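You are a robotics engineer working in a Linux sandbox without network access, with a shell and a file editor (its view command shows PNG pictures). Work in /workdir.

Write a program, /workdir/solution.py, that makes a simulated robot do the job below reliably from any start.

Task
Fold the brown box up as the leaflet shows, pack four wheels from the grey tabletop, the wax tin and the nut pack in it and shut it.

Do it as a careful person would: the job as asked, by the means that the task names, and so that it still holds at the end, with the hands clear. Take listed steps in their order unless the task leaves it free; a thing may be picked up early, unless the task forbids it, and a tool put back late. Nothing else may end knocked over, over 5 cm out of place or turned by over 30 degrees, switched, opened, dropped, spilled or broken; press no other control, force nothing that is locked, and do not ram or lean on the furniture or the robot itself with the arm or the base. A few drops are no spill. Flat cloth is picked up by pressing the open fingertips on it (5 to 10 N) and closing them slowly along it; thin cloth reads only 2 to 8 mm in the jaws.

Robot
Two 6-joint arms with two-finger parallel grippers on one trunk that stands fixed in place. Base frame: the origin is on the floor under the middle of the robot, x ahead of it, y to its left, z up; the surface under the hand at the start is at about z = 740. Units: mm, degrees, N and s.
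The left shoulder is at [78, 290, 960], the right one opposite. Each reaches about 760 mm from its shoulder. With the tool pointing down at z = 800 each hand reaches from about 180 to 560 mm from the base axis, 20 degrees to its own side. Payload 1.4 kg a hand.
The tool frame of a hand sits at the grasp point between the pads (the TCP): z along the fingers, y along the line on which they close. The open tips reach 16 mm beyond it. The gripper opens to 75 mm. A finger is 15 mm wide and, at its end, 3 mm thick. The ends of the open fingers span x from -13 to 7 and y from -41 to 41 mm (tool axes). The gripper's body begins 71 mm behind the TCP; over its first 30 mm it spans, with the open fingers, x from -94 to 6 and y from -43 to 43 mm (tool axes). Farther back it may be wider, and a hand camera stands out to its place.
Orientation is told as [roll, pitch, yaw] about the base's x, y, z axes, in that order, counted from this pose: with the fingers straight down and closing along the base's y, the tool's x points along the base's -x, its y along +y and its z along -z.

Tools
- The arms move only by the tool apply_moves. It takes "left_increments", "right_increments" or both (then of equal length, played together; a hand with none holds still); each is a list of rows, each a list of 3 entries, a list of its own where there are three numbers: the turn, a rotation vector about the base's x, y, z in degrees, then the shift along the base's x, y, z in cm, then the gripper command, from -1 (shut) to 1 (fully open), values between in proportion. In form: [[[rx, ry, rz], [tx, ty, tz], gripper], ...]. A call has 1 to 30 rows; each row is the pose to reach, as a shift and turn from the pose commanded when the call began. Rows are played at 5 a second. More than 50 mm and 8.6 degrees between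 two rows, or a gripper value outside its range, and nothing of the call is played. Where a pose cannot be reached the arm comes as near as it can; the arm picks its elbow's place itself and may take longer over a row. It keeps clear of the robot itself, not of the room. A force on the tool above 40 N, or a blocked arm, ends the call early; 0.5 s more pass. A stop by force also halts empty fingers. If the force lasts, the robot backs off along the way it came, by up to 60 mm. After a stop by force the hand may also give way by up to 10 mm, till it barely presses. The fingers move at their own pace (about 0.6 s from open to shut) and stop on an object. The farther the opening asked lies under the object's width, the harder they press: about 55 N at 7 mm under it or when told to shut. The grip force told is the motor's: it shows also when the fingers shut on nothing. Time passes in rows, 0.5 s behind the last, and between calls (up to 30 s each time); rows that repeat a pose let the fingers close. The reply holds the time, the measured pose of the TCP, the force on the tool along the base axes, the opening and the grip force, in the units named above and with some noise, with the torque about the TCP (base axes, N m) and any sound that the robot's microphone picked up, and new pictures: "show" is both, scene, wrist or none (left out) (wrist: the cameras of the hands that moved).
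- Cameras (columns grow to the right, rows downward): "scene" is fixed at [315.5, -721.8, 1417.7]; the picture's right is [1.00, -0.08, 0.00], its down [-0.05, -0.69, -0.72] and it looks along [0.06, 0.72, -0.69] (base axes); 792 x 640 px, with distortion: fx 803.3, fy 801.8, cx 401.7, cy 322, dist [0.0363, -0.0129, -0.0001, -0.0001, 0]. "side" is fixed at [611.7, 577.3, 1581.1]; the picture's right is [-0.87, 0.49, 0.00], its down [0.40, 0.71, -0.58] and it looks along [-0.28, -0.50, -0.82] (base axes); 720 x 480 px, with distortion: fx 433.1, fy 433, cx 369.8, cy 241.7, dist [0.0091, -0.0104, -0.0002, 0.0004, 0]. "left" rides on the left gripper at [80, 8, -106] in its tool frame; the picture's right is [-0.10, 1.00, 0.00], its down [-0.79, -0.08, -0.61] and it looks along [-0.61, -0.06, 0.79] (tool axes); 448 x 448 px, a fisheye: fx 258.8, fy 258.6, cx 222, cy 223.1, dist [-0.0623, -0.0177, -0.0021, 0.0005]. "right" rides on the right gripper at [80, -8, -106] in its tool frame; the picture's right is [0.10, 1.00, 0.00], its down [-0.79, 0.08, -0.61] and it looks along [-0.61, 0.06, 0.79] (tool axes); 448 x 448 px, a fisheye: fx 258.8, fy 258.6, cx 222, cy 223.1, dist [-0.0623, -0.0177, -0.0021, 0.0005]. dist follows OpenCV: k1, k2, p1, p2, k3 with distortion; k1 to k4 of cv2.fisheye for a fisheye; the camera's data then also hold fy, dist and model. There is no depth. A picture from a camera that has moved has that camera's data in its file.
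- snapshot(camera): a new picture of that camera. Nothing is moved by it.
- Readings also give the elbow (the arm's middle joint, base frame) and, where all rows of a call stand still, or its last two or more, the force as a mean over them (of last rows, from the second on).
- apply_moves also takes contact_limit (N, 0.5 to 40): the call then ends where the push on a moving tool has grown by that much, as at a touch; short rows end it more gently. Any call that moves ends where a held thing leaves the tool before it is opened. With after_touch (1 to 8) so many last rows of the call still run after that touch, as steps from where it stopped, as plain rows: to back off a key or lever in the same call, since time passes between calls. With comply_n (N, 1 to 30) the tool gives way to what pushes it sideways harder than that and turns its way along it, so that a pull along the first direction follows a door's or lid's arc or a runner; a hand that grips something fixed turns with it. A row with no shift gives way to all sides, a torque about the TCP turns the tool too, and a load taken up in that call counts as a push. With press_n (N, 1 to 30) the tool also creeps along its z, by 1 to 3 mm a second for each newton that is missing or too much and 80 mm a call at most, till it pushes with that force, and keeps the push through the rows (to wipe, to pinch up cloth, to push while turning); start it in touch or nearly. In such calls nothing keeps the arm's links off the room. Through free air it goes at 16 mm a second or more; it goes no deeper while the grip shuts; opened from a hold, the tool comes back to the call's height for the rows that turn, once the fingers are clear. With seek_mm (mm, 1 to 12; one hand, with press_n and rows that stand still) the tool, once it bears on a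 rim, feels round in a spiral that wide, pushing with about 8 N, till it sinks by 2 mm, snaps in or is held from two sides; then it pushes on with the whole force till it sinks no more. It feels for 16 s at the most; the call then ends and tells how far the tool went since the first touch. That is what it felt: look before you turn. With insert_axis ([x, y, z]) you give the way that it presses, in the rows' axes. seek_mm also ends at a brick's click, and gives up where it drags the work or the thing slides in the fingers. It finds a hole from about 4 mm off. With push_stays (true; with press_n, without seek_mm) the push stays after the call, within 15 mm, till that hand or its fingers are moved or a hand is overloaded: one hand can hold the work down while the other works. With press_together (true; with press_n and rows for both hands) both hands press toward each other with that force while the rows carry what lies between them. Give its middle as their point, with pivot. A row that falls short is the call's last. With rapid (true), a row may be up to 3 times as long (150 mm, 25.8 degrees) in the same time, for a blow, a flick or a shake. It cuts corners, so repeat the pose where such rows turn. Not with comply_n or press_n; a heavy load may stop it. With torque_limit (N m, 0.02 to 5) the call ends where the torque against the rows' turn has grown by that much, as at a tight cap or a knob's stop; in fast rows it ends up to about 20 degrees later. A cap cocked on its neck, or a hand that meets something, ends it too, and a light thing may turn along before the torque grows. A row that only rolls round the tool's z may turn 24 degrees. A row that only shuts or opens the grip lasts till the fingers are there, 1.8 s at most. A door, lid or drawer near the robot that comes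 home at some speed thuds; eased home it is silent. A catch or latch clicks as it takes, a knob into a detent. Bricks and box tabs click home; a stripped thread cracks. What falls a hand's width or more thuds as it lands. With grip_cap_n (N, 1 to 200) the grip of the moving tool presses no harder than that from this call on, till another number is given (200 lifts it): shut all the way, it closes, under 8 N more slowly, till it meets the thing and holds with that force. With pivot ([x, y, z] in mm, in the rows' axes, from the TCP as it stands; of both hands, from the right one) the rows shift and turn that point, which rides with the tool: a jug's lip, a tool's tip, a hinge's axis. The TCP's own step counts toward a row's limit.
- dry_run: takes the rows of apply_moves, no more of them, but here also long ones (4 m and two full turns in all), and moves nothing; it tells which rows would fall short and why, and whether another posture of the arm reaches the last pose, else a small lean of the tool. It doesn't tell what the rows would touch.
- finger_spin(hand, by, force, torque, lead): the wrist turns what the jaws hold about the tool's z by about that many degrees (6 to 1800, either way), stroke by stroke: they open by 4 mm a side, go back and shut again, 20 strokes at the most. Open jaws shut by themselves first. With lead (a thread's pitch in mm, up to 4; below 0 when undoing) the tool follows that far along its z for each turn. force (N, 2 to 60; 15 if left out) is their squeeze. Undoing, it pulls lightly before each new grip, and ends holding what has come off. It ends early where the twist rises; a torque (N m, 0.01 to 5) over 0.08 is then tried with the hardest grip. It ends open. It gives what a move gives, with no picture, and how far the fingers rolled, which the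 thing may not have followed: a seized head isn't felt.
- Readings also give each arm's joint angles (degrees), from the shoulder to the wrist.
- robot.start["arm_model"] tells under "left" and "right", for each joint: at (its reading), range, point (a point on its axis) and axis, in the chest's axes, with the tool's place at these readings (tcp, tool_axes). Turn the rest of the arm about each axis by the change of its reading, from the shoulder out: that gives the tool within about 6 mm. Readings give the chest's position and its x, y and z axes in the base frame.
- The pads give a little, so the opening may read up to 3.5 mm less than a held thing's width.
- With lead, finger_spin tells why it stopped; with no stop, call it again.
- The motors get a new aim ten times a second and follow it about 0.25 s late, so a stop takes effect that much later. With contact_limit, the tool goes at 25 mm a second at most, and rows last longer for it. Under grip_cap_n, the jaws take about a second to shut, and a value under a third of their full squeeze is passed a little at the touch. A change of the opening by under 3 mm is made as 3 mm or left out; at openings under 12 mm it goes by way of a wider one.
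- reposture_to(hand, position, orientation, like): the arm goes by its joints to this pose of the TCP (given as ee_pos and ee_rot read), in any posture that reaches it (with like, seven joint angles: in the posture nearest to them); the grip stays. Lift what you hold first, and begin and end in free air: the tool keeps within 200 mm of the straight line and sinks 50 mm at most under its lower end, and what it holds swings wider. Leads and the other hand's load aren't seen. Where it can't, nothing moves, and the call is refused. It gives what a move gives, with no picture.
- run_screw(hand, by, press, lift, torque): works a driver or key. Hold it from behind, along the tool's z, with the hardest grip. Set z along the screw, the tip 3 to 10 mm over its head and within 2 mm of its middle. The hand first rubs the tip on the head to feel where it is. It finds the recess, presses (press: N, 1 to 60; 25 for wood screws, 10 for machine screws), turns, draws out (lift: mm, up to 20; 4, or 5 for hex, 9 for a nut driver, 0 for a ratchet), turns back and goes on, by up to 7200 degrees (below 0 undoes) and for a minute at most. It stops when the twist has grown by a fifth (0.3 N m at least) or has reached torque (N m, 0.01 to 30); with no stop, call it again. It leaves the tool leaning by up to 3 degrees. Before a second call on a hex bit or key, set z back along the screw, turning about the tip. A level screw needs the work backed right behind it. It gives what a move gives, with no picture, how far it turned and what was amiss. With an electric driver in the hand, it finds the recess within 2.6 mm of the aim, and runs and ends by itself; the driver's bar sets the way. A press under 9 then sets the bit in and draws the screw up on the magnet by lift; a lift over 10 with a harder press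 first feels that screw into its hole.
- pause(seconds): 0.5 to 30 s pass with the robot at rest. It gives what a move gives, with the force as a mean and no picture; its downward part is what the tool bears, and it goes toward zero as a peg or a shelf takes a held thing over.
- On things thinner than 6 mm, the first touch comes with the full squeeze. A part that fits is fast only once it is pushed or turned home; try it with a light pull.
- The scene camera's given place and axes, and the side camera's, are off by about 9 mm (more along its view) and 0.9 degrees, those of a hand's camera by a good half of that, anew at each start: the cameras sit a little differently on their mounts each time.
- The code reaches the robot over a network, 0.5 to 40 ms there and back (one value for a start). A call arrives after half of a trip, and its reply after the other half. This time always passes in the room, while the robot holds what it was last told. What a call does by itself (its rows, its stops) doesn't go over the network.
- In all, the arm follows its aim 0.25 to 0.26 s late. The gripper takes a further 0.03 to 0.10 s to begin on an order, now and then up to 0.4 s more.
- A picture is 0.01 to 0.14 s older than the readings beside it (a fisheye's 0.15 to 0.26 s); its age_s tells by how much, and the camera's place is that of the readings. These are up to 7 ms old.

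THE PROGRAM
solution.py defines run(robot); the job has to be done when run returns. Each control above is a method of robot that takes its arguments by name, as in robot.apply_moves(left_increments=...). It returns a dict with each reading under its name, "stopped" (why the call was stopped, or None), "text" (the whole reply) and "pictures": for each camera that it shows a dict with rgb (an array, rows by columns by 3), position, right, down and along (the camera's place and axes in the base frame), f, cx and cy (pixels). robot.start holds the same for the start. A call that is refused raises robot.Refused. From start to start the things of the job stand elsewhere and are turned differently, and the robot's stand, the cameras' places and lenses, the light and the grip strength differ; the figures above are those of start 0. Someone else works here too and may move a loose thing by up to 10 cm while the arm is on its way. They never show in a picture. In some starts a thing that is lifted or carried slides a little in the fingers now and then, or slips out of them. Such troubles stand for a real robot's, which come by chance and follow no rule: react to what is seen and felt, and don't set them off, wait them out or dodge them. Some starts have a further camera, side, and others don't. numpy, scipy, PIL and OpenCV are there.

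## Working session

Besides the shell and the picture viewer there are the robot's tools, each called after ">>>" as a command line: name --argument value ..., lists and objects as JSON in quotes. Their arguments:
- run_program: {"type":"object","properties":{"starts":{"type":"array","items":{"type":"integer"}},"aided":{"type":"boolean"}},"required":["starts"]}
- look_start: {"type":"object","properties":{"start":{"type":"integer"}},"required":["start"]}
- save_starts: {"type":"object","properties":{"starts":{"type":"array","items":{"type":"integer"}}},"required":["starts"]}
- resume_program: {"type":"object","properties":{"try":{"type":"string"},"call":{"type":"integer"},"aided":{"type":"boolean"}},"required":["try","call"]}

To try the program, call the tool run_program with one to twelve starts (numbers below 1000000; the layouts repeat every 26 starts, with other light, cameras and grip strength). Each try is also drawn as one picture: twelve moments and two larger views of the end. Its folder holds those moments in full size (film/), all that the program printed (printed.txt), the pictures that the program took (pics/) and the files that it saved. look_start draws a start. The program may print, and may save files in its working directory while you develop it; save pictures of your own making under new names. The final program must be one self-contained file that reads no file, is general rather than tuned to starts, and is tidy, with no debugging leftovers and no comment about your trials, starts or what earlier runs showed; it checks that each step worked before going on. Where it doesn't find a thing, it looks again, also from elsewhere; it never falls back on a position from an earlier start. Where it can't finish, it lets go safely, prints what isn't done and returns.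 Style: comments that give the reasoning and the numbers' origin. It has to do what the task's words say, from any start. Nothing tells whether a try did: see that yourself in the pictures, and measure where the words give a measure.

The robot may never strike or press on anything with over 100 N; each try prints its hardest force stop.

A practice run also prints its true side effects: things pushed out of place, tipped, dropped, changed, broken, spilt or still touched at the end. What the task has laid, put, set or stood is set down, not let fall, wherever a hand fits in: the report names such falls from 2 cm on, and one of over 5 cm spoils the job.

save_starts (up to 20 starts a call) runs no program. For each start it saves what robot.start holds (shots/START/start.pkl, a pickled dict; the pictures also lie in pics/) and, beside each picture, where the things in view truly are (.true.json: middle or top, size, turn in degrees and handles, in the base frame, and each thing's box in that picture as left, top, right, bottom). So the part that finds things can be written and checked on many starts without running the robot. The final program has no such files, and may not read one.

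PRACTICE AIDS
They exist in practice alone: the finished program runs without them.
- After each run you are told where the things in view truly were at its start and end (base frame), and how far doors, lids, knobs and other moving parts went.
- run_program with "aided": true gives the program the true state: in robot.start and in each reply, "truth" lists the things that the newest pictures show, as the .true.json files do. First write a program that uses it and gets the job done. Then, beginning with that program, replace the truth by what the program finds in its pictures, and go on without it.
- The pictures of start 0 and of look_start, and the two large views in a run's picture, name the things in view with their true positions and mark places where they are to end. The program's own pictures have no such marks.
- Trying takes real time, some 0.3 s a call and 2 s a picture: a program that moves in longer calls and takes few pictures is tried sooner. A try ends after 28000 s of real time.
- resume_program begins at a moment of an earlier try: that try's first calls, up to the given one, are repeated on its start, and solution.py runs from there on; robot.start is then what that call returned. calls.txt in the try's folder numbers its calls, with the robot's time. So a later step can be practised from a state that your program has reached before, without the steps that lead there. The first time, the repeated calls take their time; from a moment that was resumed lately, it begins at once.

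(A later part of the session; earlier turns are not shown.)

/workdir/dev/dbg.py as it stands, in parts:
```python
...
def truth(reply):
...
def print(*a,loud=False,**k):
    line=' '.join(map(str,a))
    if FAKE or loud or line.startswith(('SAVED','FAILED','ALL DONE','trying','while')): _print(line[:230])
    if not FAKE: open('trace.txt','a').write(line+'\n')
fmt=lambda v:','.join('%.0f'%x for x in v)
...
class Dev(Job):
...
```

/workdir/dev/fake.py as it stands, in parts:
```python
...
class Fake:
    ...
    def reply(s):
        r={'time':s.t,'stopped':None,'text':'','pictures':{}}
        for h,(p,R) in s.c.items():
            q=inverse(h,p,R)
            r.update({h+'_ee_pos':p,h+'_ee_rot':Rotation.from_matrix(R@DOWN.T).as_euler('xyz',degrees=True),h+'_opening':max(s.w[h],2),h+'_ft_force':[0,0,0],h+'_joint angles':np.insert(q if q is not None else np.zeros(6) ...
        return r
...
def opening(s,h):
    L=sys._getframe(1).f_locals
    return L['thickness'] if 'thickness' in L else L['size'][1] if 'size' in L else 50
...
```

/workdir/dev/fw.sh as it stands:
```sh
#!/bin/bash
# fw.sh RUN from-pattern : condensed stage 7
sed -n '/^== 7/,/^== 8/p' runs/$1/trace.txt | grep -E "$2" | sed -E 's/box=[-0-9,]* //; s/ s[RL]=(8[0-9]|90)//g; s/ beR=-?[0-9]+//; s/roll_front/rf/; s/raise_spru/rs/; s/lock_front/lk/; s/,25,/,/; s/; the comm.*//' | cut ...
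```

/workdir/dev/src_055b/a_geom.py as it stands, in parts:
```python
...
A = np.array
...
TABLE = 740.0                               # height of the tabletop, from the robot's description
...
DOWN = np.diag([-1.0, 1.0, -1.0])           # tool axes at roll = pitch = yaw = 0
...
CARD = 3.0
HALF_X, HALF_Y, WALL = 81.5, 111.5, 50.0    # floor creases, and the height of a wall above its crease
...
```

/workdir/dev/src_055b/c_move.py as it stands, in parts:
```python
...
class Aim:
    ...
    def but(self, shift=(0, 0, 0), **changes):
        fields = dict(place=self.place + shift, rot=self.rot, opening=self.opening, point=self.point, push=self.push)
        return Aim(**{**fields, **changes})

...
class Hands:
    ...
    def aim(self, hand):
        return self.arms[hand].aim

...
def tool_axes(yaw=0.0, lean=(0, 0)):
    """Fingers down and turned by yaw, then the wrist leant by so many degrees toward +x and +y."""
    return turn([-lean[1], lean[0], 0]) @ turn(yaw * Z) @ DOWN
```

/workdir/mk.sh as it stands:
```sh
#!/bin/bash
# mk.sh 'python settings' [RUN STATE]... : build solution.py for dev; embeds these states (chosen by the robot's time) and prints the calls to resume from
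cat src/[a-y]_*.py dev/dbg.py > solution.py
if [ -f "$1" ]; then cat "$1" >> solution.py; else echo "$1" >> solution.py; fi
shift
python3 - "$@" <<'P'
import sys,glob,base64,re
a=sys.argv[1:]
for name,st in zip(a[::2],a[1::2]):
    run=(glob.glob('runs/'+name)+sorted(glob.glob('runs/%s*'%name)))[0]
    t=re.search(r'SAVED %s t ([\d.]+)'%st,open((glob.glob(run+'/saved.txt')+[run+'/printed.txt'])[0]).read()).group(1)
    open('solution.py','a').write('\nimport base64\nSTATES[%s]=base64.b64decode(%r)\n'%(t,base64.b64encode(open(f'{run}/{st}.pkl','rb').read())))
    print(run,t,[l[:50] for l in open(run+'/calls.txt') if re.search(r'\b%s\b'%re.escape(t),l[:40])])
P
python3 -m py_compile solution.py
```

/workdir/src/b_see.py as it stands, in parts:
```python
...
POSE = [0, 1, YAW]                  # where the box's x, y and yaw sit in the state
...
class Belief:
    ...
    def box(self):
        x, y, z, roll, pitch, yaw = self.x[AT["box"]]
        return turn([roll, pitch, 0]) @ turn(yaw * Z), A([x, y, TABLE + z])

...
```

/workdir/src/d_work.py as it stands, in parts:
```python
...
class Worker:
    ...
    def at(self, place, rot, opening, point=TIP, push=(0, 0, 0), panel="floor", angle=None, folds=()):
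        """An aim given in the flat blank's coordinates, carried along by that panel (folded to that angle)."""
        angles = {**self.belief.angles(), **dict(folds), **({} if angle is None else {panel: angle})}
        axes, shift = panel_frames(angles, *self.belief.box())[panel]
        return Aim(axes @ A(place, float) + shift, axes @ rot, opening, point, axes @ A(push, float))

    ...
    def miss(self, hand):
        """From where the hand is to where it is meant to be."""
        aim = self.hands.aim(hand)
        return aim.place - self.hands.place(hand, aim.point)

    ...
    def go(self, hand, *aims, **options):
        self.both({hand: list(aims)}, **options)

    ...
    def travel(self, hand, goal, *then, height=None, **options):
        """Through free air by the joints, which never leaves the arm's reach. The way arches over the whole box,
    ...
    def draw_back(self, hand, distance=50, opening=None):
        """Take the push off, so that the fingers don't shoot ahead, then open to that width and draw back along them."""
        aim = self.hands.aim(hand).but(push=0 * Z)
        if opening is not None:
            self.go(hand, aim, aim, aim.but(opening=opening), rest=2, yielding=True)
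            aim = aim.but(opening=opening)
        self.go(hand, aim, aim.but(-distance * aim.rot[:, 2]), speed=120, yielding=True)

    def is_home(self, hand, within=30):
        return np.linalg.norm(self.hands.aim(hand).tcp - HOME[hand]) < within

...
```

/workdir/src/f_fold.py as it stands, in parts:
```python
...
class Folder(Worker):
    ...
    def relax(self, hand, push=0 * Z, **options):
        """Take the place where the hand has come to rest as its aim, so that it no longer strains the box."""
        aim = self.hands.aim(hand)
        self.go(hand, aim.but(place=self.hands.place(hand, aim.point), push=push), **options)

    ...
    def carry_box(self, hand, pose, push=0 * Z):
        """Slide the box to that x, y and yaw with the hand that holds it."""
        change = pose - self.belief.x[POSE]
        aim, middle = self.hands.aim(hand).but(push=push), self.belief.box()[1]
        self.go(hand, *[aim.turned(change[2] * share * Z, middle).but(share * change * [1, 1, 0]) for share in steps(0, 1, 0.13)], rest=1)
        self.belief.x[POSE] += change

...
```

```bash
cd /workdir && for s in 47 ; do echo "#### $s"; dev/fw.sh 059_start$s 'roll_front|raise_spru|trying|OBS' | tail -n +42 | awk '{k=$4; if(k!=p) print; else last=$0; p=k}' | head -90; done; echo "### 32"; dev/fw.sh 059_start32 'roll_front' | head -32
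```

```text
#### 47
  48 rs:1599 l -50,62 d -4,-1,-0 F -3,1,3 w48 sR=92 I=43 T=62 F=67 feL=97 feR=89
  49 rs:1599 l -40,56 d -2,-1,1 F -4,-2,2 w48 sR=92 I=43 T=62 F=78 feL=111 feR=89
  50 rf:1606 r 18,-119,25 d 1,3,-1 F 1,2,5 w2 I=43 T=62 F=78 feL=111 feR=89
  51 rf:1609 l -41,59 d 2,0,-6 F 4,-1,3 w49 I=43 T=62 F=82 feL=116 feR=89
  53 rf:1609 l -40,50 d 3,-1,-1 F -8,-1,4 w46 I=44 T=61 F=88 feL=123 feR=89 sL=92
  54 rf:1609 l -41,42 d 3,-1,5 F -8,-1,5 w44 I=57 T=49 F=90 feL=123 feR=90 sL=92
  55 rf:1609 l -44,34 d 5,-1,12 F -10,-1,8 w43 I=66 T=42 F=91 feL=123 feR=99 sL=92
  59 rf:1610 l -83,24 d 5,-1,20 F -11,-2,17 w41 I=74 T=35 F=91 feL=121 feR=107 sL=92
  63 rf:1610 l -83,19 d 5,0,24 F -5,-1,27 w39 I=80 T=30 F=91 feL=119 feR=107 sL=92
  67 rf:1613 l -83,20 d 9,1,24 F -6,-2,13 w36 I=87 T=25 F=91 feL=117 feR=106 sL=92
trying again, since the left hand does not hold the front wall
  72 OBS 433,-64,-50 -> 432,-66,-50 err [ 8.5 -5.2 -0.3] 95% F=52/52 T=44/38 I=56/59/84
  74 rs:1597 l -118,104 d -1,0,-1 F -0,1,2 w58 sR=92 T=38 I=59 F=52 feR=89 feL=87
  75 rs:1598 l -82,69 d -1,0,-2 F -3,1,2 w58 sR=92 T=38 I=59 F=53 feL=87 feR=89
  76 rs:1599 l -68,61 d 9,-1,7 F -4,-0,1 w45 sR=92 T=38 I=59 F=69 feL=87 feR=89
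  80 rs:1599 l -58,58 d -3,0,3 F -4,0,2 w45 sR=92 I=64 T=43 F=65 feL=89 feR=89
  81 rs:1599 l -49,53 d -4,0,4 F -5,-0,1 w45 sR=92 I=64 T=43 F=74 feL=100 feR=89
  82 rs:1599 l -40,47 d -2,0,5 F -9,-0,2 w45 sR=92 I=64 T=43 F=82 feL=112 feR=89
  83 rf:1606 r 16,-120,24 d 1,3,-0 F 1,2,3 w2 I=64 T=43 F=83 feL=112 feR=89
  84 rf:1609 l -40,50 d 3,-1,-3 F 2,-0,5 w45 I=65 T=43 F=88 feL=119 feR=89 sL=91
  85 rf:1609 l -41,42 d 2,-1,4 F -8,0,9 w42 I=68 T=42 F=90 feL=119 feR=90 sL=92
  86 rf:1609 l -44,34 d 3,-1,10 F -9,0,11 w41 I=75 T=35 F=91 feL=119 feR=104 sL=92
  90 rf:1610 l -83,24 d 4,-1,18 F -9,-1,17 w40 I=83 T=29 F=91 feL=117 feR=106 sL=92
  94 rf:1610 l -83,19 d 4,0,23 F -7,-0,26 w36 I=100 T=16 F=91 feL=112 feR=103 sL=92
  98 rf:1613 l -83,20 d 6,1,23 F -2,-1,13 w32 I=107 T=11 F=91 feL=109 feR=101 sL=92
trying again, since the left hand does not hold the front wall
  103 OBS 434,-64,-50 -> 433,-66,-50 err [ 8.4 -6.  -1.1] 97% F=51/52 T=45/32 I=57/67/84
  105 rs:1597 l -117,103 d -2,-1,-0 F -0,-0,2 w60 sR=92 T=32 I=67 F=52 feR=89 feL=87
  106 rs:1598 l -81,67 d -3,1,-2 F -3,0,2 w60 sR=92 T=32 I=67 F=52 feL=87 feR=89
  107 rs:1599 l -67,60 d 8,-0,8 F -4,-0,-1 w45 sR=92 T=32 I=67 F=70 feL=87 feR=89
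  111 rs:1599 l -57,57 d -1,0,3 F -4,0,1 w45 sR=92 I=71 T=37 F=68 feL=90 feR=89
  112 rs:1599 l -49,52 d 1,0,3 F -4,-1,3 w45 sR=92 I=71 T=37 F=79 feL=104 feR=89
  113 rs:1599 l -41,46 d 1,0,3 F -5,0,2 w45 sR=92 I=71 T=37 F=87 feL=115 feR=90
  114 rf:1606 r 16,-119,24 d 2,3,-1 F 0,3,3 w2 I=71 T=37 F=87 feL=115 feR=90
  115 rf:1609 l -40,50 d 3,0,-5 F 3,1,3 w45 I=73 T=37 F=90 feL=118 feR=90 sL=92
  116 rf:1609 l -41,42 d 2,-1,3 F -8,-0,6 w43 I=75 T=36 F=91 feL=118 feR=98 sL=92
  117 rf:1609 l -44,34 d 4,-0,9 F -9,-1,9 w41 I=83 T=30 F=91 feL=117 feR=106 sL=92
  121 rf:1610 l -83,24 d 4,-0,17 F -11,-2,16 w40 I=91 T=23 F=91 feL=114 feR=105 sL=92
  125 rf:1610 l -83,19 d 3,0,21 F -2,-0,26 w35 I=106 T=11 F=91 feL=110 feR=102 sL=92
  129 rf:1613 l -83,20 d 6,2,21 F -3,-1,13 w32 I=112 T=8 F=91 feL=107 feR=100 sL=92
trying again, since the left hand does not hold the front wall
  134 OBS 433,-65,-50 -> 433,-66,-50 err [ 8.5 -5.3 -1.2] 96% F=51/53 T=45/31 I=59/70/84
### 32
  9 rf:1606 r 12,-114,27 d 4,1,-2 F 2,3,3 w2 I=5 T=6 F=85 feL=91 feR=92
  10 rf:1607 l -70,85 d -1,-4,-3 F -6,-2,2 w49 T=13 I=10 F=91 feL=93 feR=101
  11 rf:1607 l -62,84 d -1,-5,-4 F -9,-0,4 w54 T=21 I=12 F=91 feL=95 feR=112 sL=78
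  12 rf:1607 l -62,84 d -1,-4,-4 F -7,-1,3 w54 T=22 I=12 F=91 feL=95 feR=112 sL=78
  13 rf:1607 l -54,80 d -3,-3,-5 F -7,-2,4 w56 T=33 I=13 F=91 feL=97 feR=112 sL=78
  14 rf:1607 l -54,80 d -3,-3,-5 F -7,-2,4 w56 T=34 I=13 F=91 feL=97 feR=112 sL=78
  15 rf:1607 l -54,80 d -3,-2,-5 F -5,-1,4 w56 T=34 I=13 F=91 feL=97 feR=112 sL=78
  16 rf:1607 l -47,75 d -7,-2,-4 F -7,-2,5 w56 T=42 I=13 F=91 feL=99 feR=112 sL=79
  17 rf:1607 l -47,75 d -5,-2,-6 F -7,-2,5 w56 T=45 I=13 F=91 feL=100 feR=112 sL=79
  18 rf:1607 l -47,75 d -5,-1,-5 F -7,-2,4 w56 T=45 I=12 F=91 feL=100 feR=112 sL=79
  19 rf:1607 l -47,75 d -5,-1,-5 F -7,-2,5 w56 T=45 I=12 F=91 feL=100 feR=112 sL=79
  20 rf:1609 l -43,67 d -4,-5,-9 F -4,0,6 w53 T=66 I=12 F=91 feL=105 feR=111
  21 rf:1609 l -43,67 d -4,-5,-9 F -3,-0,5 w53 T=66 I=12 F=91 feL=105 feR=111
  22 rf:1609 l -43,67 d -4,-5,-8 F -5,0,5 w53 T=66 I=11 F=91 feL=105 feR=111
  23 rf:1609 l -43,67 d -1,-4,-6 F -7,-2,3 w53 T=65 I=9 F=91 feL=104 feR=111
  24 rf:1609 l -41,59 d 8,-2,7 F -7,-1,2 w49 I=9 T=64 F=91 feL=101 feR=109
  25 rf:1609 l -41,59 d 8,-2,7 F -4,-0,5 w49 I=9 T=64 F=91 feL=101 feR=109
  26 rf:1609 l -41,59 d 7,-3,5 F -6,-1,6 w49 I=9 T=64 F=91 feL=101 feR=109
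  27 rf:1609 l -40,50 d 4,-2,8 F -6,-0,10 w46 I=14 T=65 F=91 feL=101 feR=109
  28 rf:1609 l -40,50 d 4,-3,8 F -1,-1,12 w46 I=14 T=66 F=91 feL=101 feR=109
  29 rf:1609 l -40,50 d 3,-1,7 F -7,-1,13 w46 I=13 T=67 F=91 feL=101 feR=108
  30 rf:1609 l -40,50 d 4,-3,6 F -1,1,16 w46 I=13 T=67 F=91 feL=101 feR=108
  31 rf:1609 l -41,42 d 1,-3,10 F -6,-1,18 w43 I=20 T=68 F=91 feL=101 feR=106
  32 rf:1609 l -41,42 d 1,-3,9 F -3,-1,18 w43 I=19 T=68 F=91 feL=101 feR=105
  33 rf:1609 l -41,42 d 0,-1,9 F -7,-2,18 w43 I=19 T=69 F=91 feL=101 feR=105
  34 rf:1609 l -41,42 d 0,-2,9 F -3,-1,19 w43 I=19 T=69 F=91 feL=101 feR=104
  35 rf:1609 l -44,34 d -0,-2,13 F -5,-2,20 w40 I=24 T=69 F=91 feL=101 feR=102
  36 rf:1609 l -44,34 d -0,-2,13 F -4,-1,19 w40 I=23 T=70 F=91 feL=101 feR=101
  37 rf:1609 l -44,34 d -1,-1,13 F -3,-1,20 w40 I=22 T=71 F=91 feL=101 feR=101
  38 rf:1609 l -44,34 d -1,-2,13 F -1,-1,19 w40 I=22 T=72 F=91 feL=101 feR=101
  39 rf:1610 l -83,24 d 1,-1,23 F -7,-0,19 w37 I=22 T=72 F=91 feL=101 feR=101
  40 rf:1610 l -83,24 d 1,-2,22 F -4,-1,21 w37 I=22 T=73 F=91 feL=101 feR=101
```

```bash
cd /workdir && cat > dev/fw.py <<'P'
# fw.py RUN.. : compact spiral record: per frame  T/I/F feL/feR sL/sR dx,dz Fx,Fz
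import sys,re
for run in sys.argv[1:]:
    txt=open(f'runs/{run}/trace.txt').read(); txt=txt[txt.index('== 7'):].split('== 8')[0]; print('##',run); out=[]; prev=None
    for l in txt.split('\n'):
        m=re.match(r'\s+(\d+) (roll_front|raise_spru|\w*curl\w*):(\d+) l (\S+) d (\S+) F (\S+) w(\d+)(.*)',l)
        if l.startswith('trying'): out.append((None,'\n  RETRY '+l[20:60]+'\n')); continue
        if 'click' in l: out.append((None,'CLICK'))
        if not m or m[2]=='raise_spru' and '-s' not in sys.argv: continue
        v=dict(re.findall(r'(\w+)=(-?\d+)\b',m[8])); d=m[5].split(','); F=m[6].split(',')
        key=m[4]+m[7] if int(m[7])<30 else m[4]
        s='[%s+%s e%s/%s s%s d%s,%s f%s]'%(v.get('T','?'),v.get('I','?'),v.get('feL','?'),v.get('feR','?'),v.get('sL','?'),d[0],d[2],F[2])
        if out and out[-1][0]==key: out[-1]=(key,s)
        else: out.append((key,s))
    print(' '.join(o[1] for o in out))
P
python3 dev/fw.py 059_start{32,40,42,43,44,45,46,26}
```

```text
## 059_start32
[13+10 e93/101 s? d-1,-3 f2] [22+12 e95/112 s78 d-1,-4 f3] [34+13 e97/112 s78 d-3,-5 f4] [45+12 e100/112 s79 d-5,-5 f5] [65+9 e104/111 s83 d-1,-6 f3] [64+9 e101/109 s84 d7,5 f6] [67+13 e101/108 s85 d4,6 f16] [69+19 e101/104 s86 d0,9 f19] [72+22 e101/101 s87 d-1,13 f19] [73+21 e101/101 s87 d1,22 f25] [75+20 e101/101 s88 d-0,25 f28] [76+20 e101/101 s88 d1,28 f15] [76+23 e101/101 s88 d2,28 f14] [76+24 e101/101 s88 d3,28 f12] [78+14 e100/101 s88 d4,32 f15] [78+11 e100/100 s87 d5,33 f13] 
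  RETRY the left hand does not hold the front wa
 [73+17 e88/92 s83 d-5,-9 f2] [66+16 e101/92 s84 d7,-3 f0] [64+15 e101/93 s84 d7,5 f3] [72+17 e102/94 s86 d5,5 f5] [80+25 e98/94 s89 d2,2 f7] [82+30 e97/94 s89 d1,6 f9] [87+49 e93/93 s89 d0,-2 f9] [90+59 e92/92 s89 d0,-3 f9] [92+68 e90/90 s89 d1,-5 f3] [82+82 e90/91 s89 d3,-4 f4] [70+104 e90/90 s88 d2,-5 f2] [69+111 e90/90 s88 d2,-4 f1] CLICK
## 059_start40
[10+8 e92/94 s? d-0,-4 f2] [17+12 e95/111 s78 d-2,-4 f3] [30+12 e96/112 s78 d-3,-5 f4] [46+12 e100/112 s80 d-4,-5 f5] [65+9 e103/111 s84 d-0,-4 f2] [66+12 e101/107 s85 d9,4 f3] [71+19 e100/102 s86 d7,4 f8] [78+22 e100/100 s89 d4,5 f10] [74+47 e97/97 s90 d3,2 f11] [91+54 e92/92 s89 d3,-8 f0] [91+60 e91/90 s89 d3,-3 f2] [93+68 e90/90 s89 d3,-5 f3] [80+87 e90/90 s89 d4,-5 f1] [78+101 e90/90 s89 d4,-10 f-1] [78+102 e90/90 s89 d4,-9 f-2] CLICK
## 059_start42
[11+9 e92/99 s79 d1,-2 f0] [16+12 e95/110 s79 d-3,-4 f4] [28+12 e95/111 s79 d-4,-4 f5] [43+12 e98/112 s80 d-5,-5 f6] [64+10 e103/111 s83 d-4,-6 f4] [67+10 e102/111 s84 d-2,2 f4] [71+15 e103/107 s86 d-0,4 f9] [78+17 e103/104 s88 d1,6 f11] [69+40 e101/102 s89 d2,5 f14] [88+55 e93/92 s89 d2,-10 f5] [89+62 e92/92 s89 d1,-5 f5] [91+70 e90/90 s89 d1,-6 f1] [82+82 e90/90 s89 d4,-6 f2] [70+104 e90/90 s88 d2,-7 f2] [69+111 e90/90 s88 d2,-6 f1] CLICK
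## 059_start43
[13+10 e93/99 s80 d-1,-3 f3] [22+13 e96/110 s80 d-1,-4 f5] [35+12 e96/110 s80 d-3,-5 f3] [46+13 e98/112 s80 d-5,-5 f5] [57+15 e99/113 s83 d-6,-6 f8] [59+23 e99/110 s84 d-8,-2 f8] [61+29 e99/107 s84 d-8,3 f8] [62+40 e98/102 s86 d-6,5 f12] [83+48 e93/93 s89 d-0,-9 f2] [90+52 e93/93 s89 d-1,-7 f2] [93+57 e91/91 s90 d-1,-1 f1] [93+64 e91/91 s90 d-0,-4 f4] [85+77 e91/91 s89 d1,-3 f2] [73+96 e92/92 s88 d2,-2 f2] [71+101 e91/91 s88 d0,-3 f3] [70+110 e90/90 s88 d-0,-2 f1] CLICK
## 059_start44
[11+8 e93/102 s78 d-2,-5 f-0] [17+12 e95/112 s78 d-4,-5 f4] [31+12 e96/112 s78 d-4,-5 f3] [47+12 e100/114 s80 d-5,-5 f4] [67+9 e102/111 s84 d1,-4 f2] [66+12 e100/106 s85 d10,5 f6] [72+21 e100/99 s86 d6,3 f8] [74+34 e98/98 s88 d3,3 f10] [84+47 e93/93 s89 d3,-5 f6] [88+57 e92/92 s89 d2,-5 f7] [89+62 e90/90 s89 d4,-4 f5] [89+74 e90/90 s89 d3,-8 f-0] [75+96 e90/90 s88 d2,-7 f0] [70+108 e90/90 s88 d2,-6 f-2] [70+108 e90/90 s88 d2,-8 f1] [70+110 e90/90 s88 d3,-7 f-1] CLICK
## 059_start45
[13+10 e93/101 s80 d-2,-3 f3] [20+12 e96/111 s80 d-3,-4 f3] [36+12 e96/112 s80 d-4,-5 f3] [46+12 e98/115 s80 d-6,-5 f4] [57+14 e100/114 s83 d-8,-5 f8] [58+22 e99/112 s83 d-10,-1 f10] [60+30 e99/109 s84 d-11,4 f10] [62+43 e98/102 s86 d-11,4 f16] [68+61 e94/94 s87 d-1,-6 f9] [77+68 e93/93 s88 d0,-7 f2] [77+72 e92/92 s88 d0,-2 f2] [77+81 e90/90 s88 d-0,-3 f4] [69+99 e90/90 s88 d-0,-3 f2] [69+106 e90/90 s88 d-2,-7 f2] [68+112 e90/90 s88 d-2,-6 f-1] CLICK
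## 059_start46
[11+9 e93/98 s? d-0,-2 f3] [18+12 e96/110 s81 d-1,-2 f4] [33+13 e96/111 s80 d-2,-4 f5] [46+12 e98/111 s80 d-4,-4 f5] [58+16 e99/112 s83 d-4,-5 f8] [60+24 e99/109 s84 d-5,-1 f8] [62+29 e98/106 s84 d-6,4 f10] [62+44 e97/99 s86 d4,4 f8] [76+48 e94/94 s88 d3,-1 f7] [79+64 e93/93 s88 d3,-5 f6] [80+72 e92/92 s88 d2,-4 f6] [80+80 e90/90 s88 d3,-6 f3] [70+101 e90/90 s88 d3,-3 f-0] [70+108 e90/90 s88 d2,-7 f1] [70+110 e90/90 s88 d2,-7 f0] CLICK
## 059_start26
[11+8 e92/97 s? d-1,-4 f1] [19+12 e95/111 s78 d-1,-4 f4] [34+12 e97/112 s78 d-3,-5 f4] [47+12 e100/112 s79 d-6,-5 f5] [66+10 e105/112 s83 d-5,-6 f4] [68+10 e103/110 s84 d1,2 f5] [71+17 e103/106 s86 d1,3 f9] [78+19 e103/103 s88 d2,5 f11] [69+42 e101/101 s89 d2,5 f14] [88+57 e93/92 s89 d2,-9 f2] [90+62 e90/90 s89 d1,-4 f-2] 
  RETRY PROVOKED
 [51+38 e92/91 s82 d-2,-8 f-2] [36+52 e92/91 s82 d-1,-2 f1] [21+70 e92/91 s82 d-1,1 f1] [11+84 e92/91 s82 d-2,5 f3] [19+88 e92/91 s82 d-8,5 f10] [30+89 e87/91 s88 d-15,10 f21] [30+89 e87/90 s89 d-14,13 f26] [31+89 e87/87 s88 d-4,13 f7] 
  RETRY the left hand does not hold the front wa
 [38+52 e92/91 s82 d7,5 f13] [51+63 e87/91 s87 d-12,1 f15] [50+66 e92/96 s88 d-12,6 f19] [46+70 e95/99 s88 d-9,11 f20] [42+74 e96/101 s88 d-6,22 f24] [40+76 e94/101 s87 d-5,26 f30] [41+67 e94/96 s83 d3,29 f15] [40+74 e94/98 s83 d5,30 f14] [40+79 e94/99 s84 d6,30 f14] [43+79 e94/98 s84 d6,31 f14] [40+98 e92/95 s85 d5,31 f13] [42+68 e119/90 s92 d-0,2 f7] [34+76 e119/90 s92 d1,6 f17] [31+80 e118/106 s92 d3,14 f22] [22+92 e115/105 s92 d3,19 f27] [10+106 e112/103 s92 d5,21 f13] [2+114 e110/101 s92 d8,21 f12] [?+116 e109/101 s92 d10,21 f9] [?+118 e108/100 s92 d9,23 f12] [?+119 e107/100 s92 d10,24 f9] 
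  RETRY the left hand does not hold the front wa
```

```bash
cd /workdir && cat dev/ov.py | head -40; ls runs/059_start32 | head -20; ls runs/059_start32/pics | wc -l
```

```text
# ov.py RUN hand size  n[:cam] ...   overlay believed fingers (green) and true box (cyan) on logged pictures -> dev/v.png
import sys,glob,pickle,types
src=''.join(open(f).read() for f in sorted(glob.glob('src/[a-y]_*.py')))+open('dev/dbg.py').read()
exec(src)
run=sorted(glob.glob('runs/%s*'%sys.argv[1]))[-1]; hand=sys.argv[2]; half=int(sys.argv[3]); tiles=[]; W=400
for it in sys.argv[4:]:
    n,cam=(it+':scene').split(':')[:2]
    bd,r=pickle.load(open('%s/log%02d.pkl'%(run,int(n)),'rb')); b=Belief(); b.__dict__.update(bd)
    v=b.view(cam,r); t=truth(r); img=r['pictures'][cam]['rgb']
    tcp,rot=forward(hand,v.joints[hand]+b.joint_error(hand))[:2]
    c=v.pixels(tcp-20*rot[:,2]) if cam not in SIGN else A([224,224]); h=half if cam not in SIGN else 200; k=W/(2*h)
    M=A([[k,0,k*(h-c[0])],[0,k,k*(h-c[1])]]); out=cv2.warpAffine(img,M,(W,W),flags=cv2.INTER_CUBIC)
    out=(255*(out/255.)**.7).astype(np.uint8)
    px=lambda p:(v.pixels(p)@M[:,:2].T+M[:,2])
    for hh in SIGN:
        tcp,rot=forward(hh,v.joints[hh]+b.joint_error(hh))[:2]
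        for p in px(finger_edges(v.opening[hh])[::2]@rot.T+tcp): cv2.circle(out,tuple(int(a) for a in p),0,(0,255,0))
    if 'box' in t: b.x[[0,1,5]]=t['box'][0]-1,t['box'][1],t['box'][3]
    fr=panel_frames({**b.angles(),**t},*b.box())
    for name,pn in PANELS.items():
        cs=pn.corners; pts=np.vstack([np.linspace(a,bb,8) for a,bb in zip(cs,np.roll(cs,-1,0))]); P3=np.c_[pts,np.full(len(pts),1.5)]@fr[name][0].T+fr[name][1]
        cv2.polylines(out,[np.round(px(P3)*8).astype(np.int32)],True,(0,200,255),1,cv2.LINE_AA,3)
    cv2.putText(out,it,(3,14),0,.5,(255,255,0)); tiles.append(out)
while len(tiles)%min(4,len(tiles)): tiles.append(0*tiles[0])
cols=min(4,len(tiles)); cv2.imwrite('dev/v.png',np.vstack([np.hstack(tiles[i:i+cols]) for i in range(0,len(tiles),cols)])[...,::-1])
calls.txt
film
film.png
log09.pkl
log10.pkl
log11.pkl
log12.pkl
log13.pkl
log14.pkl
log15.pkl
log16.pkl
log17.pkl
log18.pkl
log19.pkl
log20.pkl
log21.pkl
log22.pkl
log23.pkl
log24.pkl
log25.pkl
520
```

```bash
cd /workdir && python3 dev/ov.py 059_start32 left 60 19 23 26 30 34 38 42 46
```

```text
(no output)
```

View /workdir/dev/v.png

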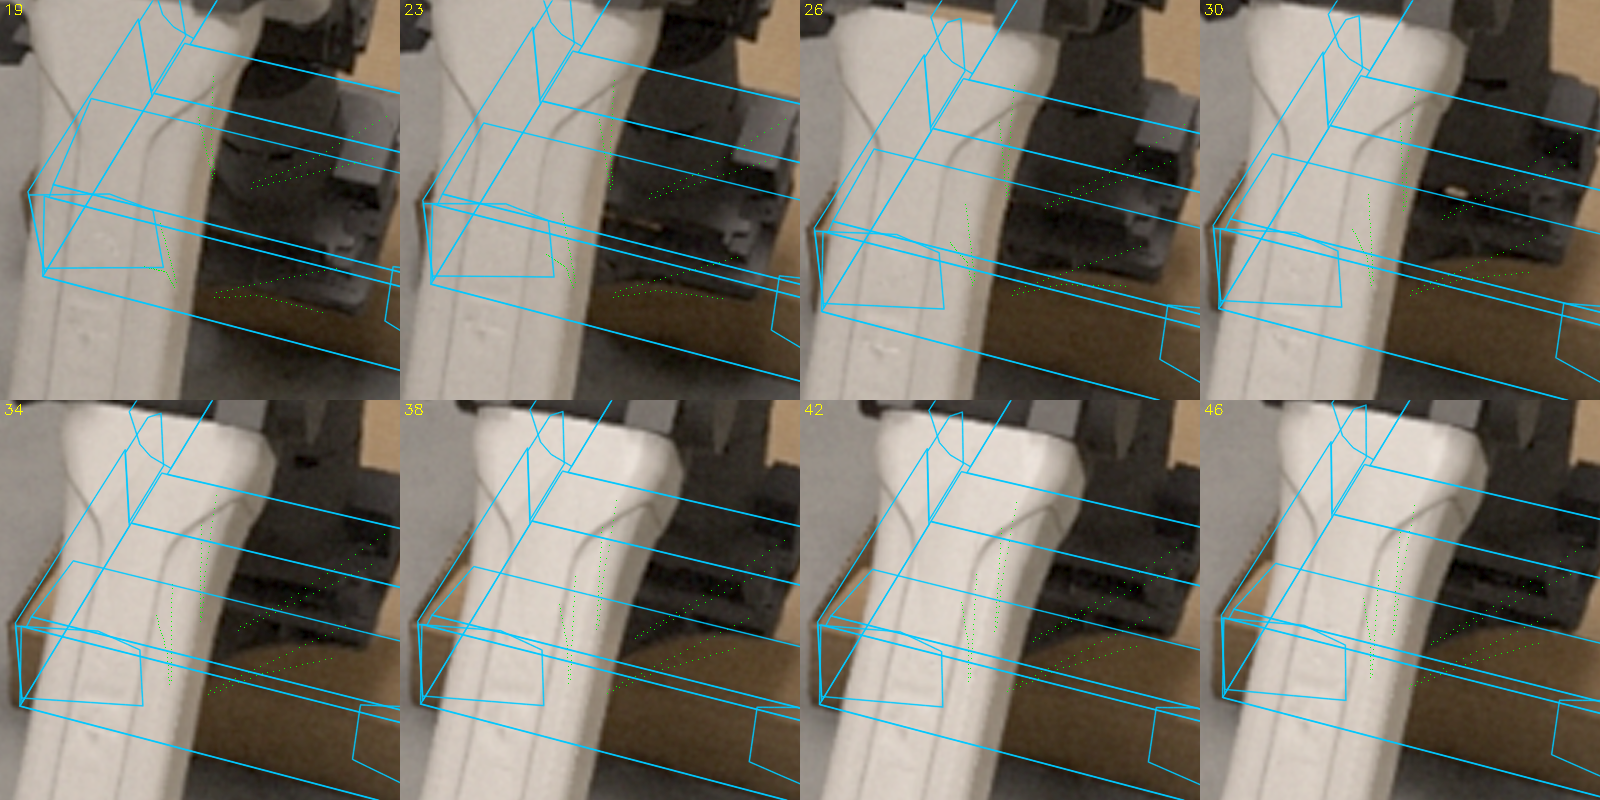

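```bash
cd /workdir && python3 dev/fw.py 059_start{28,35}; for s in 28 35; do dev/fw.sh 059_start$s 'click|lock_front:163[12]|trying|OBS'; done; echo; grep -E "^==|OBS|trying|FAILED|heard|stopped" runs/059_start45/trace.txt | sed -n '/== 8/,$p' | cut -c1-170 | grep -vE "^  [0-9]+ OBS.*%\s*$"
```

```text
## 059_start28
[12+9 e92/99 s79 d-2,-4 f4] [22+12 e95/110 s79 d-1,-4 f4] [36+12 e97/111 s79 d-3,-5 f2] [46+12 e99/113 s80 d-6,-5 f5] [65+9 e102/111 s84 d-1,-4 f3] [64+11 e99/108 s84 d7,6 f6] [66+21 e99/104 s85 d4,4 f9] [66+32 e99/100 s86 d0,5 f11] [72+47 e96/97 s88 d-1,1 f10] [86+53 e93/93 s89 d-1,-5 f11] [90+60 e90/91 s89 d-2,-3 f4] 
  RETRY PROVOKED
 [53+47 e91/89 s82 d0,-7 f-2] [33+68 e91/89 s82 d0,-2 f-0] [25+77 e91/89 s82 d0,1 f1] [7+99 e95/89 s83 d-1,4 f2] [6+100 e100/89 s84 d1,7 f10] [14+103 e89/89 s87 d-5,12 f20] [16+104 e88/89 s88 d-4,16 f25] [4+114 e96/97 s89 d13,15 f7] 
  RETRY the left hand does not hold the front wa
 [36+74 e112/91 s88 d3,-7 f-2] [35+73 e114/91 s89 d3,-1 f-0] [36+74 e113/91 s90 d2,5 f-0] [39+81 e93/91 s84 d1,5 f5] [40+98 e92/91 s85 d1,-0 f10] [54+99 e89/90 s87 d-0,-14 f-1] [56+107 e90/90 s87 d0,-14 f-2] [59+112 e90/90 s88 d2,-14 f-3] [62+116 e90/90 s88 d-1,-10 f-0] [62+117 e90/90 s88 d1,-9 f-2] CLICK
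## 059_start35
[13+10 e94/110 s77 d-1,-3 f3] [18+12 e95/112 s77 d-3,-2 f3] [31+12 e97/113 s77 d-4,-4 f6] [48+12 e101/113 s79 d-4,-5 f5] [66+11 e106/112 s83 d-4,-6 f3] [67+10 e102/109 s84 d7,5 f4] [73+16 e103/103 s86 d6,4 f9] [74+26 e102/102 s88 d3,5 f11] [67+46 e100/100 s89 d2,6 f14] [86+62 e90/90 s89 d1,-12 f0] [87+68 e90/90 s89 d-0,-4 f-3] 
  RETRY PROVOKED
 [49+40 e91/91 s81 d-2,-9 f-3] [36+51 e91/91 s81 d1,-2 f1] [21+68 e91/91 s81 d-0,1 f2] [12+82 e91/91 s81 d-1,5 f3] [13+85 e91/91 s81 d-2,7 f11] [32+85 e86/91 s87 d-13,10 f22] [34+85 e87/91 s88 d-13,14 f26] [33+86 e86/91 s88 d-5,12 f6] 
  RETRY the left hand does not hold the front wa
 [45+58 e91/91 s81 d-0,-8 f-2] [34+71 e92/91 s81 d-1,-4 f-1] [25+81 e96/91 s82 d-0,1 f1] [7+100 e99/91 s84 d0,5 f2] [?+107 e102/91 s85 d2,7 f8] [35+106 e89/89 s88 d-1,-19 f8] [44+108 e90/90 s86 d-1,-13 f-0] [49+111 e90/90 s87 d1,-13 f-1] [54+117 e90/90 s88 d0,-10 f-2] [58+119 e90/90 s88 d-1,-9 f1] [59+121 e90/90 s88 d1,-8 f-2] CLICK
  7 OBS 430,-70,-50 -> 432,-66,-49 err [11.2  6.7  0.6] 100%/92
trying again, since PROVOKED
  32 OBS 435,-72,-51 -> 429,-61,-49 err [9.3 6.7 0.8] 96% F=53/52 T=43/40 I=40/44/84
  33 OBS 430,-70,-50 -> 428,-67,-49 err [9.1 7.1 0.7] 99% 
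trying again, since the left hand does not hold the front wall
  76 OBS 428,-67,-49 -> 427,-70,-50 err [8.6 6.9 0.8] 94% F=50/52 T=39/21 I=49/66/84
  77 OBS 430,-70,-50 -> 429,-71,-50 err [8.9 6.4 1.1] 99% T=34/21 I=53/66
  111 OBS 429,-71,-50 -> 431,-71,-50 err [10.   6.2  0.5] 97% T=80/62 I=100/118
  111 lk:1631 r -78,-90,53 d 1,-9,-3 F 1,0,23 w0 
  111 lk:1632 l -84,21,11 d 1,-4,-5 F -0,-0,1 w14 
  111 lk:1631 r -78,-90,53 d 1,-9,-5 F 0,-0,24 w0 
  111 lk:1632 l -84,21,11 d -1,-4,-4 F -4,-1,2 w9 
  111 lk:1631 r -78,-90,53 d 2,-10,-5 F 1,2,26 w0 
  111 lk:1632 l -84,21,11 d -2,-4,-4 F -0,0,-0 w14  heard: click, click
  112 OBS 431,-71,-50 -> 430,-71,-50 err [9.1 6.5 0.6] 100% F=89/89 T=81/83 I=100/96
  8 OBS 430,-70,-50 -> 432,-62,-49 err [-7.4 -4.2 -1.3] 98%/91
trying again, since PROVOKED
  35 OBS 437,-71,-52 -> 431,-56,-48 err [-7.6 -5.2 -1.3] 93% F=52/52 T=37/39 I=45/40 sL=77/81/83
  36 OBS 430,-70,-50 -> 431,-64,-50 err [-7.1 -5.3 -0.6] 98% I=44/40
trying again, since the left hand does not hold the front wall
  77 OBS 431,-64,-50 -> 428,-69,-50 err [-8.8 -5.6 -0.4] 94% F=51/52 T=46/35 I=38/50 sL=77/81/83
  78 OBS 430,-70,-50 -> 431,-68,-50 err [-8.1 -5.2 -1. ] 98% T=45/35 I=38/50
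  116 OBS 431,-68,-50 -> 433,-67,-50 err [-6.5 -4.7 -1.4] 98% T=80/60 I=100/120
  116 lk:1631 r -78,-90,53 d -1,-9,-3 F -1,-1,23 w0 
  116 lk:1632 l -82,21,12 d -1,-4,-4 F -3,-1,1 w14 
  116 lk:1631 r -78,-90,53 d -1,-10,-4 F 1,2,24 w0 
  116 lk:1632 l -82,21,12 d -2,-4,-4 F -3,-0,3 w9 
  116 lk:1631 r -78,-90,53 d -0,-11,-6 F -0,0,24 w0 
  116 lk:1632 l -82,21,12 d -3,-3,-4 F -0,-0,3 w14  heard: click, click
  117 OBS 433,-67,-50 -> 432,-68,-50 err [-7.4 -5.  -1.4] 100% F=89/90 T=81/82 I=100/97

== 8 fold the right back ear in (real 1102)
  43 OBS 345,-85,0 -> 346,-85,-0 err [-11.4  -0.5  -0. ] 100% F=86/90
  44 OBS 346,-85,-0 -> 346,-86,0 err [-11.4  -1.    0. ] 100% beR=93/94
== 9 fold the left back ear in (real 1250)
  45 OBS 346,-86,0 -> 346,-85,-0 err [-11.5  -0.5  -0.1] 100% beL=93/95
== 10 raise the back wall and the lid (real 1335)
  48 OBS 365,-2,-80 -> 364,2,-80 err [-11.   -0.6  -0.9] 94% B=40/38
== 11 fold the right wing (real 1553)
  50 OBS 488,-30,-113 -> 487,-27,-113 err [-11.1  -2.4  -0.4] 99% wR=90/91
== 12 fold the left wing (real 1695)
  52 OBS 450,-15,-127 -> 448,-15,-127 err [-11.7  -2.4  -0.3] 100% T=80/76 wL=89/90
== 13 fold the lid's flap (real 1825)
  53 OBS 385,-15,-75 -> 386,-14,-76 err [-10.1  -1.1  -0.6] 100% T=80/76 I=100/105
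  54 OBS 386,-14,-76 -> 384,-12,-75 err [-10.6  -1.1  -0.9] 99% T=80/75 I=100/104 fl=72/71
== 14 turn the box for packing (real 1961)
  55 OBS 370,-20,-40 -> 371,-23,-40 err [-9.5 -0.8  0.2] 96% T=80/73 I=100/106
== 15 pack the wheels, the wax tin and the nut pack (real 2011)
  56 OBS 371,-23,-40 -> 372,-23,-40 err [-9.5 -0.8  0.2] 99% T=80/73 I=100/106
  57 OBS 371,-24,-40 -> 372,-23,-40 err [-9.4 -1.   0.2] 99% T=80/73 I=100/106
  58 OBS 371,-23,-40 -> 372,-23,-40 err [-9.2 -1.2  0.2] 99% T=80/73 I=100/106
  59 OBS 372,-23,-40 -> 372,-23,-40 err [-9.2 -1.   0.2] 99% T=80/73 I=100/106
  60 OBS 371,-22,-40 -> 372,-23,-40 err [-9.2 -0.9  0.2] 99% T=80/73 I=100/106
  61 OBS 372,-22,-40 -> 372,-23,-40 err [-9.1 -0.8  0.1] 99% T=80/73 I=100/106
  62 OBS 373,-22,-40 -> 372,-23,-40 err [-9.  -0.6  0.2] 99% T=80/73 I=100/106
== 16 turn the box for shutting (real 2483)
  63 OBS 425,-25,-116 -> 428,-24,-117 err [-7.9  1.2 -1.9] 68% F=87/53 T=80/47 I=100/66
== 17 shut the lid (real 2548)
  64 OBS 428,-24,-117 -> 426,-25,-113 err [-8.  -0.5 -0.7] 43% F=87/17 T=80/47 I=100/67 B=52/55 L=55/61 fl=67/59 beL=93/87 beR=93/87
  66 OBS 426,-25,-113 -> 426,-25,-113 err [-12.  -48.5 -14.7] 27% F=87/15 T=80/47 I=100/67 B=88/50 L=92/60 fl=88/100 wL=88/44 sR=86/67 wR=89/42
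FAILED shut the lid the box was not found again in the shape that it should have
```

```bash
cd /workdir
cat > dev/e60.py <<'P'
Dev.trace=0
def run(robot):
    STATE=pickle.loads(STATES[min(STATES,key=lambda t:abs(t-robot.start['time']))])
    d=Dev(robot,STATE); out=[]
    def T(): t=truth(d.h.reply); return '%.1f/%.1f'%(t.get('wall top',-1),t.get('inner wall',-1))
    for cap,height,reps in ((14,16,2),(14,33,1),(24,16,2),(24,33,2),(35,16,1),(200,16,2),(14,16,1)):
        for k in range(reps):
            grip=d.at((-HALF_X+CARD,25,height),tool_axes(-90,(0,0)),40)
            if d.is_home('left'): d.travel('left',grip.but(70*Z),grip.but(40*Z),height=125)
            d.go('left',grip,show='wrist'); s='cap %d h %d: before %s'%(cap,height,T())
            d.go('left',grip.but(opening=0),rest=6,yielding=True,grip_cap_n=cap,show='wrist'); s+=' shut %s w%.1f g%.0f'%(T(),d.opening('left'),d.h.reply['left_grip_force'])
            d.relax('left'); p=d.b.x[POSE].copy(); q=p+A([-30,20,25])*(1 if len(out)%2==0 else -1)
            d.carry_box('left',q); d.go('left',d.h.aim('left'),show='wrist'); t=truth(d.h.reply)
            s+=' carried %s err %s'%(T(),fmt(d.b.x[POSE]-A(t['box'])[[0,1,3]]) if 'box' in t else '?')
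            d.draw_back('left',45,35); d.go('left',d.h.aim('left'),show='wrist'); s+=' after %s'%T()
            print(s,loud=True); out.append(s)
P
./mk.sh dev/e60.py 059_start45 s8
```

```text
runs/059_start45 499.4 ['245 499.4 s pause\n']
```

>>> resume_program --try "059_start45" --call 245 --aided true

```text
start 45: the program ran to its end; ended at 646 s after 89 calls; force stops 0; side effects: none; picture: runs/060_start45/film.png
truly, at the start (base frame, mm): brown box middle [355.0, 39.0, 741.0], turned -84.0 degrees; wheel middle [410.0, 240.0, 754.0], turned -90.0 degrees; brown box inside top [357.0, 40.0, 743.0], turned -84.0 degrees; wheel middle [515.0, 245.0, 754.0], turned -56.0 degrees; wheel middle [451.0, 399.0, 754.0], turned -44.0 degrees; wheel middle [323.0, 308.0, 754.0], turned -81.0 degrees; wax tin middle [368.0, -288.0, 753.0], turned 16.0 degrees; nut pack middle [428.0, -179.0, 751.0], turned 158.0 degrees; brown box right front ear middle [263.0, -108.0, 741.0], turned to -0.0 degrees (shut 90.0, open 0.0); brown box front wall middle [249.0, 28.0, 741.0], turned to -0.0 degrees (shut 90.0, open 0.0); brown box wall top middle [222.0, 25.0, 741.0], turned to -0.0 degrees (shut 90.0, open 0.0); brown box right side middle [370.0, -96.0, 741.0], turned to 0.0 degrees (shut 90.0, open 0.0); brown box inner wall middle [194.0, 22.0, 741.0], turned to -0.0 degrees (shut 90.0, open 0.0); brown box right back ear middle [475.0, -84.0, 741.0], turned to 0.0 degrees (shut 90.0, open 0.0); brown box back wall middle [460.0, 51.0, 741.0], turned to -0.0 degrees (shut 90.0, open 0.0); brown box left front ear middle [233.0, 163.0, 741.0], turned to -0.0 degrees (shut 90.0, open 0.0)
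truly, at the end (base frame, mm): brown box middle [423.0, -45.0, 742.0], turned -117.0 degrees; wheel middle [410.0, 240.0, 754.0], turned -90.0 degrees; brown box inside top [424.0, -45.0, 743.0], turned -117.0 degrees; wheel middle [515.0, 245.0, 754.0], turned -56.0 degrees; wheel middle [451.0, 399.0, 754.0], turned -44.0 degrees; wheel middle [323.0, 308.0, 754.0], turned -81.0 degrees; wax tin middle [374.0, -406.0, 753.0], turned -5.0 degrees; nut pack middle [452.0, -462.0, 751.0], turned -115.0 degrees; brown box wall top middle [353.0, -9.0, 792.0], turned to 72.4 degrees (shut 90.0, open 0.0); brown box inner wall middle [356.0, -11.0, 768.0], turned to 106.3 degrees (shut 90.0, open 0.0); brown box front wall middle [350.0, -8.0, 766.0], turned to 89.7 degrees (shut 90.0, open 0.0); brown box left front ear middle [390.0, 65.0, 767.0], turned to 89.6 degrees (shut 90.0, open 0.0); brown box right front ear middle [315.0, -83.0, 767.0], turned to 89.6 degrees (shut 90.0, open 0.0); brown box left side middle [473.0, 55.0, 766.0], turned to 88.8 degrees (shut 90.0, open 0.0); brown box right side middle [372.0, -144.0, 766.0], turned to 88.8 degrees (shut 90.0, open 0.0); brown box back wall middle [517.0, -93.0, 742.0], turned to -0.1 degrees (shut 90.0, open 0.0)
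truly, parts that move: brown box right front ear turns from 90 (shut) to 0 (open) degrees: -0 at the start, -10.4 to 157.3 on the way, 89.6 at the end; brown box front wall turns from 90 (shut) to 0 (open) degrees: -0 at the start, -0 to 91.5 on the way, 89.7 at the end; brown box wall top turns from 90 (shut) to 0 (open) degrees: -0 at the start, -0 to 81.7 on the way, 72.4 at the end; brown box right side turns from 90 (shut) to 0 (open) degrees: 0 at the start, 0 to 141 on the way, 88.8 at the end; brown box inner wall turns from 90 (shut) to 0 (open) degrees: -0 at the start, -0 to 112.6 on the way, 106.3 at the end; brown box right back ear turns from 90 (shut) to 0 (open) degrees: 0 at the start, -12.7 to 47.8 on the way, -2.6 at the end; brown box back wall turns from 90 (shut) to 0 (open) degrees: -0 at the start, -0.7 to 3.1 on the way, -0.1 at the end; brown box left front ear turns from 90 (shut) to 0 (open) degrees: -0 at the start, -5.2 to 158.4 on the way, 89.6 at the end
cap 14 h 16: before 81.7/97.4 shut 81.7/98.8 w9.3 g12 carried 81.6/98.8 err -12,0,0 after 80.4/98.6
cap 14 h 16: before 80.4/98.6 shut 80.3/100.2 w9.0 g28 carried 80.2/100.2 err -12,-1,0 after 79.0/100.0
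cap 14 h 33: before 79.0/100.0 shut 78.7/101.6 w9.0 g18 carried 78.6/101.8 err -11,-2,0 after 77.6/101.4
cap 24 h 16: before 77.6/101.4 shut 77.9/102.5 w9.0 g24 carried 77.9/102.5 err -13,0,0 after 76.8/102.1
cap 24 h 16: before 76.8/102.1 shut 76.8/103.5 w8.6 g34 carried 76.5/103.8 err -12,-3,0 after 75.6/103.3
cap 24 h 33: before 75.6/103.3 shut 75.6/104.7 w9.0 g31 carried 75.5/104.7 err -12,-3,-1 after 74.7/104.2
cap 24 h 33: before 74.7/104.2 shut 74.6/105.7 w9.0 g30 carried 74.4/105.9 err -14,-2,0 after 73.6/105.2
cap 35 h 16: before 73.6/105.2 shut 74.1/106.2 w8.6 g35 carried 74.1/106.2 err -14,-1,0 after 73.4/105.5
cap 200 h 16: before 73.4/105.5 shut 73.6/106.7 w8.6 g51 carried 73.5/106.8 err -13,-3,0 after 72.8/106.0
cap 200 h 16: before 72.8/106.0 shut 73.3/107.0 w8.6 g51 carried 73.3/107.0 err -14,-2,-1 after 72.7/106.1
cap 14 h 16: before 72.7/106.1 shut 73.0/107.2 w9.0 g10 carried 73.0/107.2 err -14,-4,0 after 72.4/106.3
```

```bash
cd /workdir && cat > dev/e60.py <<'P'
Dev.trace=0
def run(robot):
    STATE=pickle.loads(STATES[min(STATES,key=lambda t:abs(t-robot.start['time']))])
    d=Dev(robot,STATE); out=[]
    def T():
        d.go('left',d.h.aim('left'),show='wrist',yielding=True); t=truth(d.h.reply); return '%.1f/%.1f'%(t.get('wall top',-1),t.get('inner wall',-1))
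    for mode in ('n','n','n','B8','B14','n','n','n','A','A','n','B11'):
        grip=d.at((-HALF_X+CARD,25,16),tool_axes(-90,(0,0)),40)
        if d.is_home('left'): d.travel('left',grip.but(70*Z),grip.but(40*Z),height=125)
        d.go('left',grip); s=mode+':'
        d.go('left',grip.but(opening=0),rest=4,yielding=True,grip_cap_n=200)
        d.relax('left')
        if mode[0]=='B':
            cap=int(mode[1:]); d.go('left',d.h.aim('left').but(push=-28*Z),grip_cap_n=cap,rest=3,yielding=True); s+=' slid %s dz %.0f Fz %.0f'%(T(),d.miss('left')[2],d.h.reply['left_ft_force'][2])
        if mode=='A':
            a=d.h.aim('left'); top=d.at((-HALF_X+5,0,WALL+CARD),DOWN,0).place-d.at((-HALF_X+3.25,0,16),DOWN,0).place+a.place; top[2]=TABLE+WALL+CARD
            d.draw_back('left',55,35); t=a.but(place=top)
            d.go('left',t.but(14*Z)); d.go('left',t.but(-3*Z),speed=20); d.go('left',t.but(push=-25*Z),rest=3,yielding=True)
            s+=' pressed %s d %s Fz %.0f'%(T(),fmt(d.miss('left')@d.b.box()[0]),d.h.reply['left_ft_force'][2]); d.draw_back('left',20); d.go('left',d.h.aim('left').but(opening=40))
        else: d.draw_back('left',45,35)
        print(s+' after %s'%T(),loud=True)
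P
./mk.sh dev/e60.py 059_start45 s8; for s in 32 39 40 42 43 44; do echo $s $(grep -E "OBS" runs/059_start$s/trace.txt | grep -oE " T=[0-9]+/[0-9]+" | cut -d/ -f2 | tr '\n' ' '); done; grep -B3 -A3 "other arm" runs/059_start46/trace.txt | head -12 | cut -c1-200
```

```text
runs/059_start45 499.4 ['245 499.4 s pause\n']
32 44 44 69 86 85 85 85 84 84
39 87 86 86 86 86 86 86 87 86 86 85 86 85 84 84 84 84 84 84 84 84 83 88 88 88 90
40 87 86 86 86 85 86 85 86 85 85 84 85 84 83 83 83 83 83 88
42 69 85 84 84 84 83 84
43 70 86 85 85 85 84 84 83 83 86
44 71 86 85 85 85 86
  39 hold_front:1397 l -78,-68,16 d -1,-2,-2 F 0,1,2 w8 
  39 relax:1339 l -79,-70,14 d 0,0,-0 F 2,4,3 w8 
  39 carry_box:1370 l -50,103,14 d -3,-2,1 F -3,-5,0 w8 
  39 look_at:1034 r 62,-38,176 d 0,0,0 F 0,-1,2 w75 box=495,-16,742,-111,0 feR=90 I=102 F=90 T=78 sR=89 beR=93 B=38 right hand out of reach, approached as far as the arm can: row 12 (row 12: the arm w
  39 OBS 490,-27,-112 -> 490,-27,-112 err [ -5. -11.  -1.] 95% 
trying again, since a move was stopped: right hand out of reach, approached as far as the arm can: row 12 (row 12: the arm would meet the other arm; short by 10.0 mm and 1.0 degrees)
  39 let_go:1009 r 62,-38,176 d -0,0,-1 F -0,0,2 w75 
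  39 let_go:1009 r 79,-51,231 d 1,-2,-5 F -0,-1,-2 w75 
  39 let_go:1010 r 402,-54,219 d -1,-2,-4 F -1,3,1 w75 
--
  40 hold_front:1397 l -78,-68,16 d 1,-1,-1 F 0,4,2 w8 
  40 relax:1339 l -78,-69,15 d 0,-0,0 F -1,4,1 w8 
```

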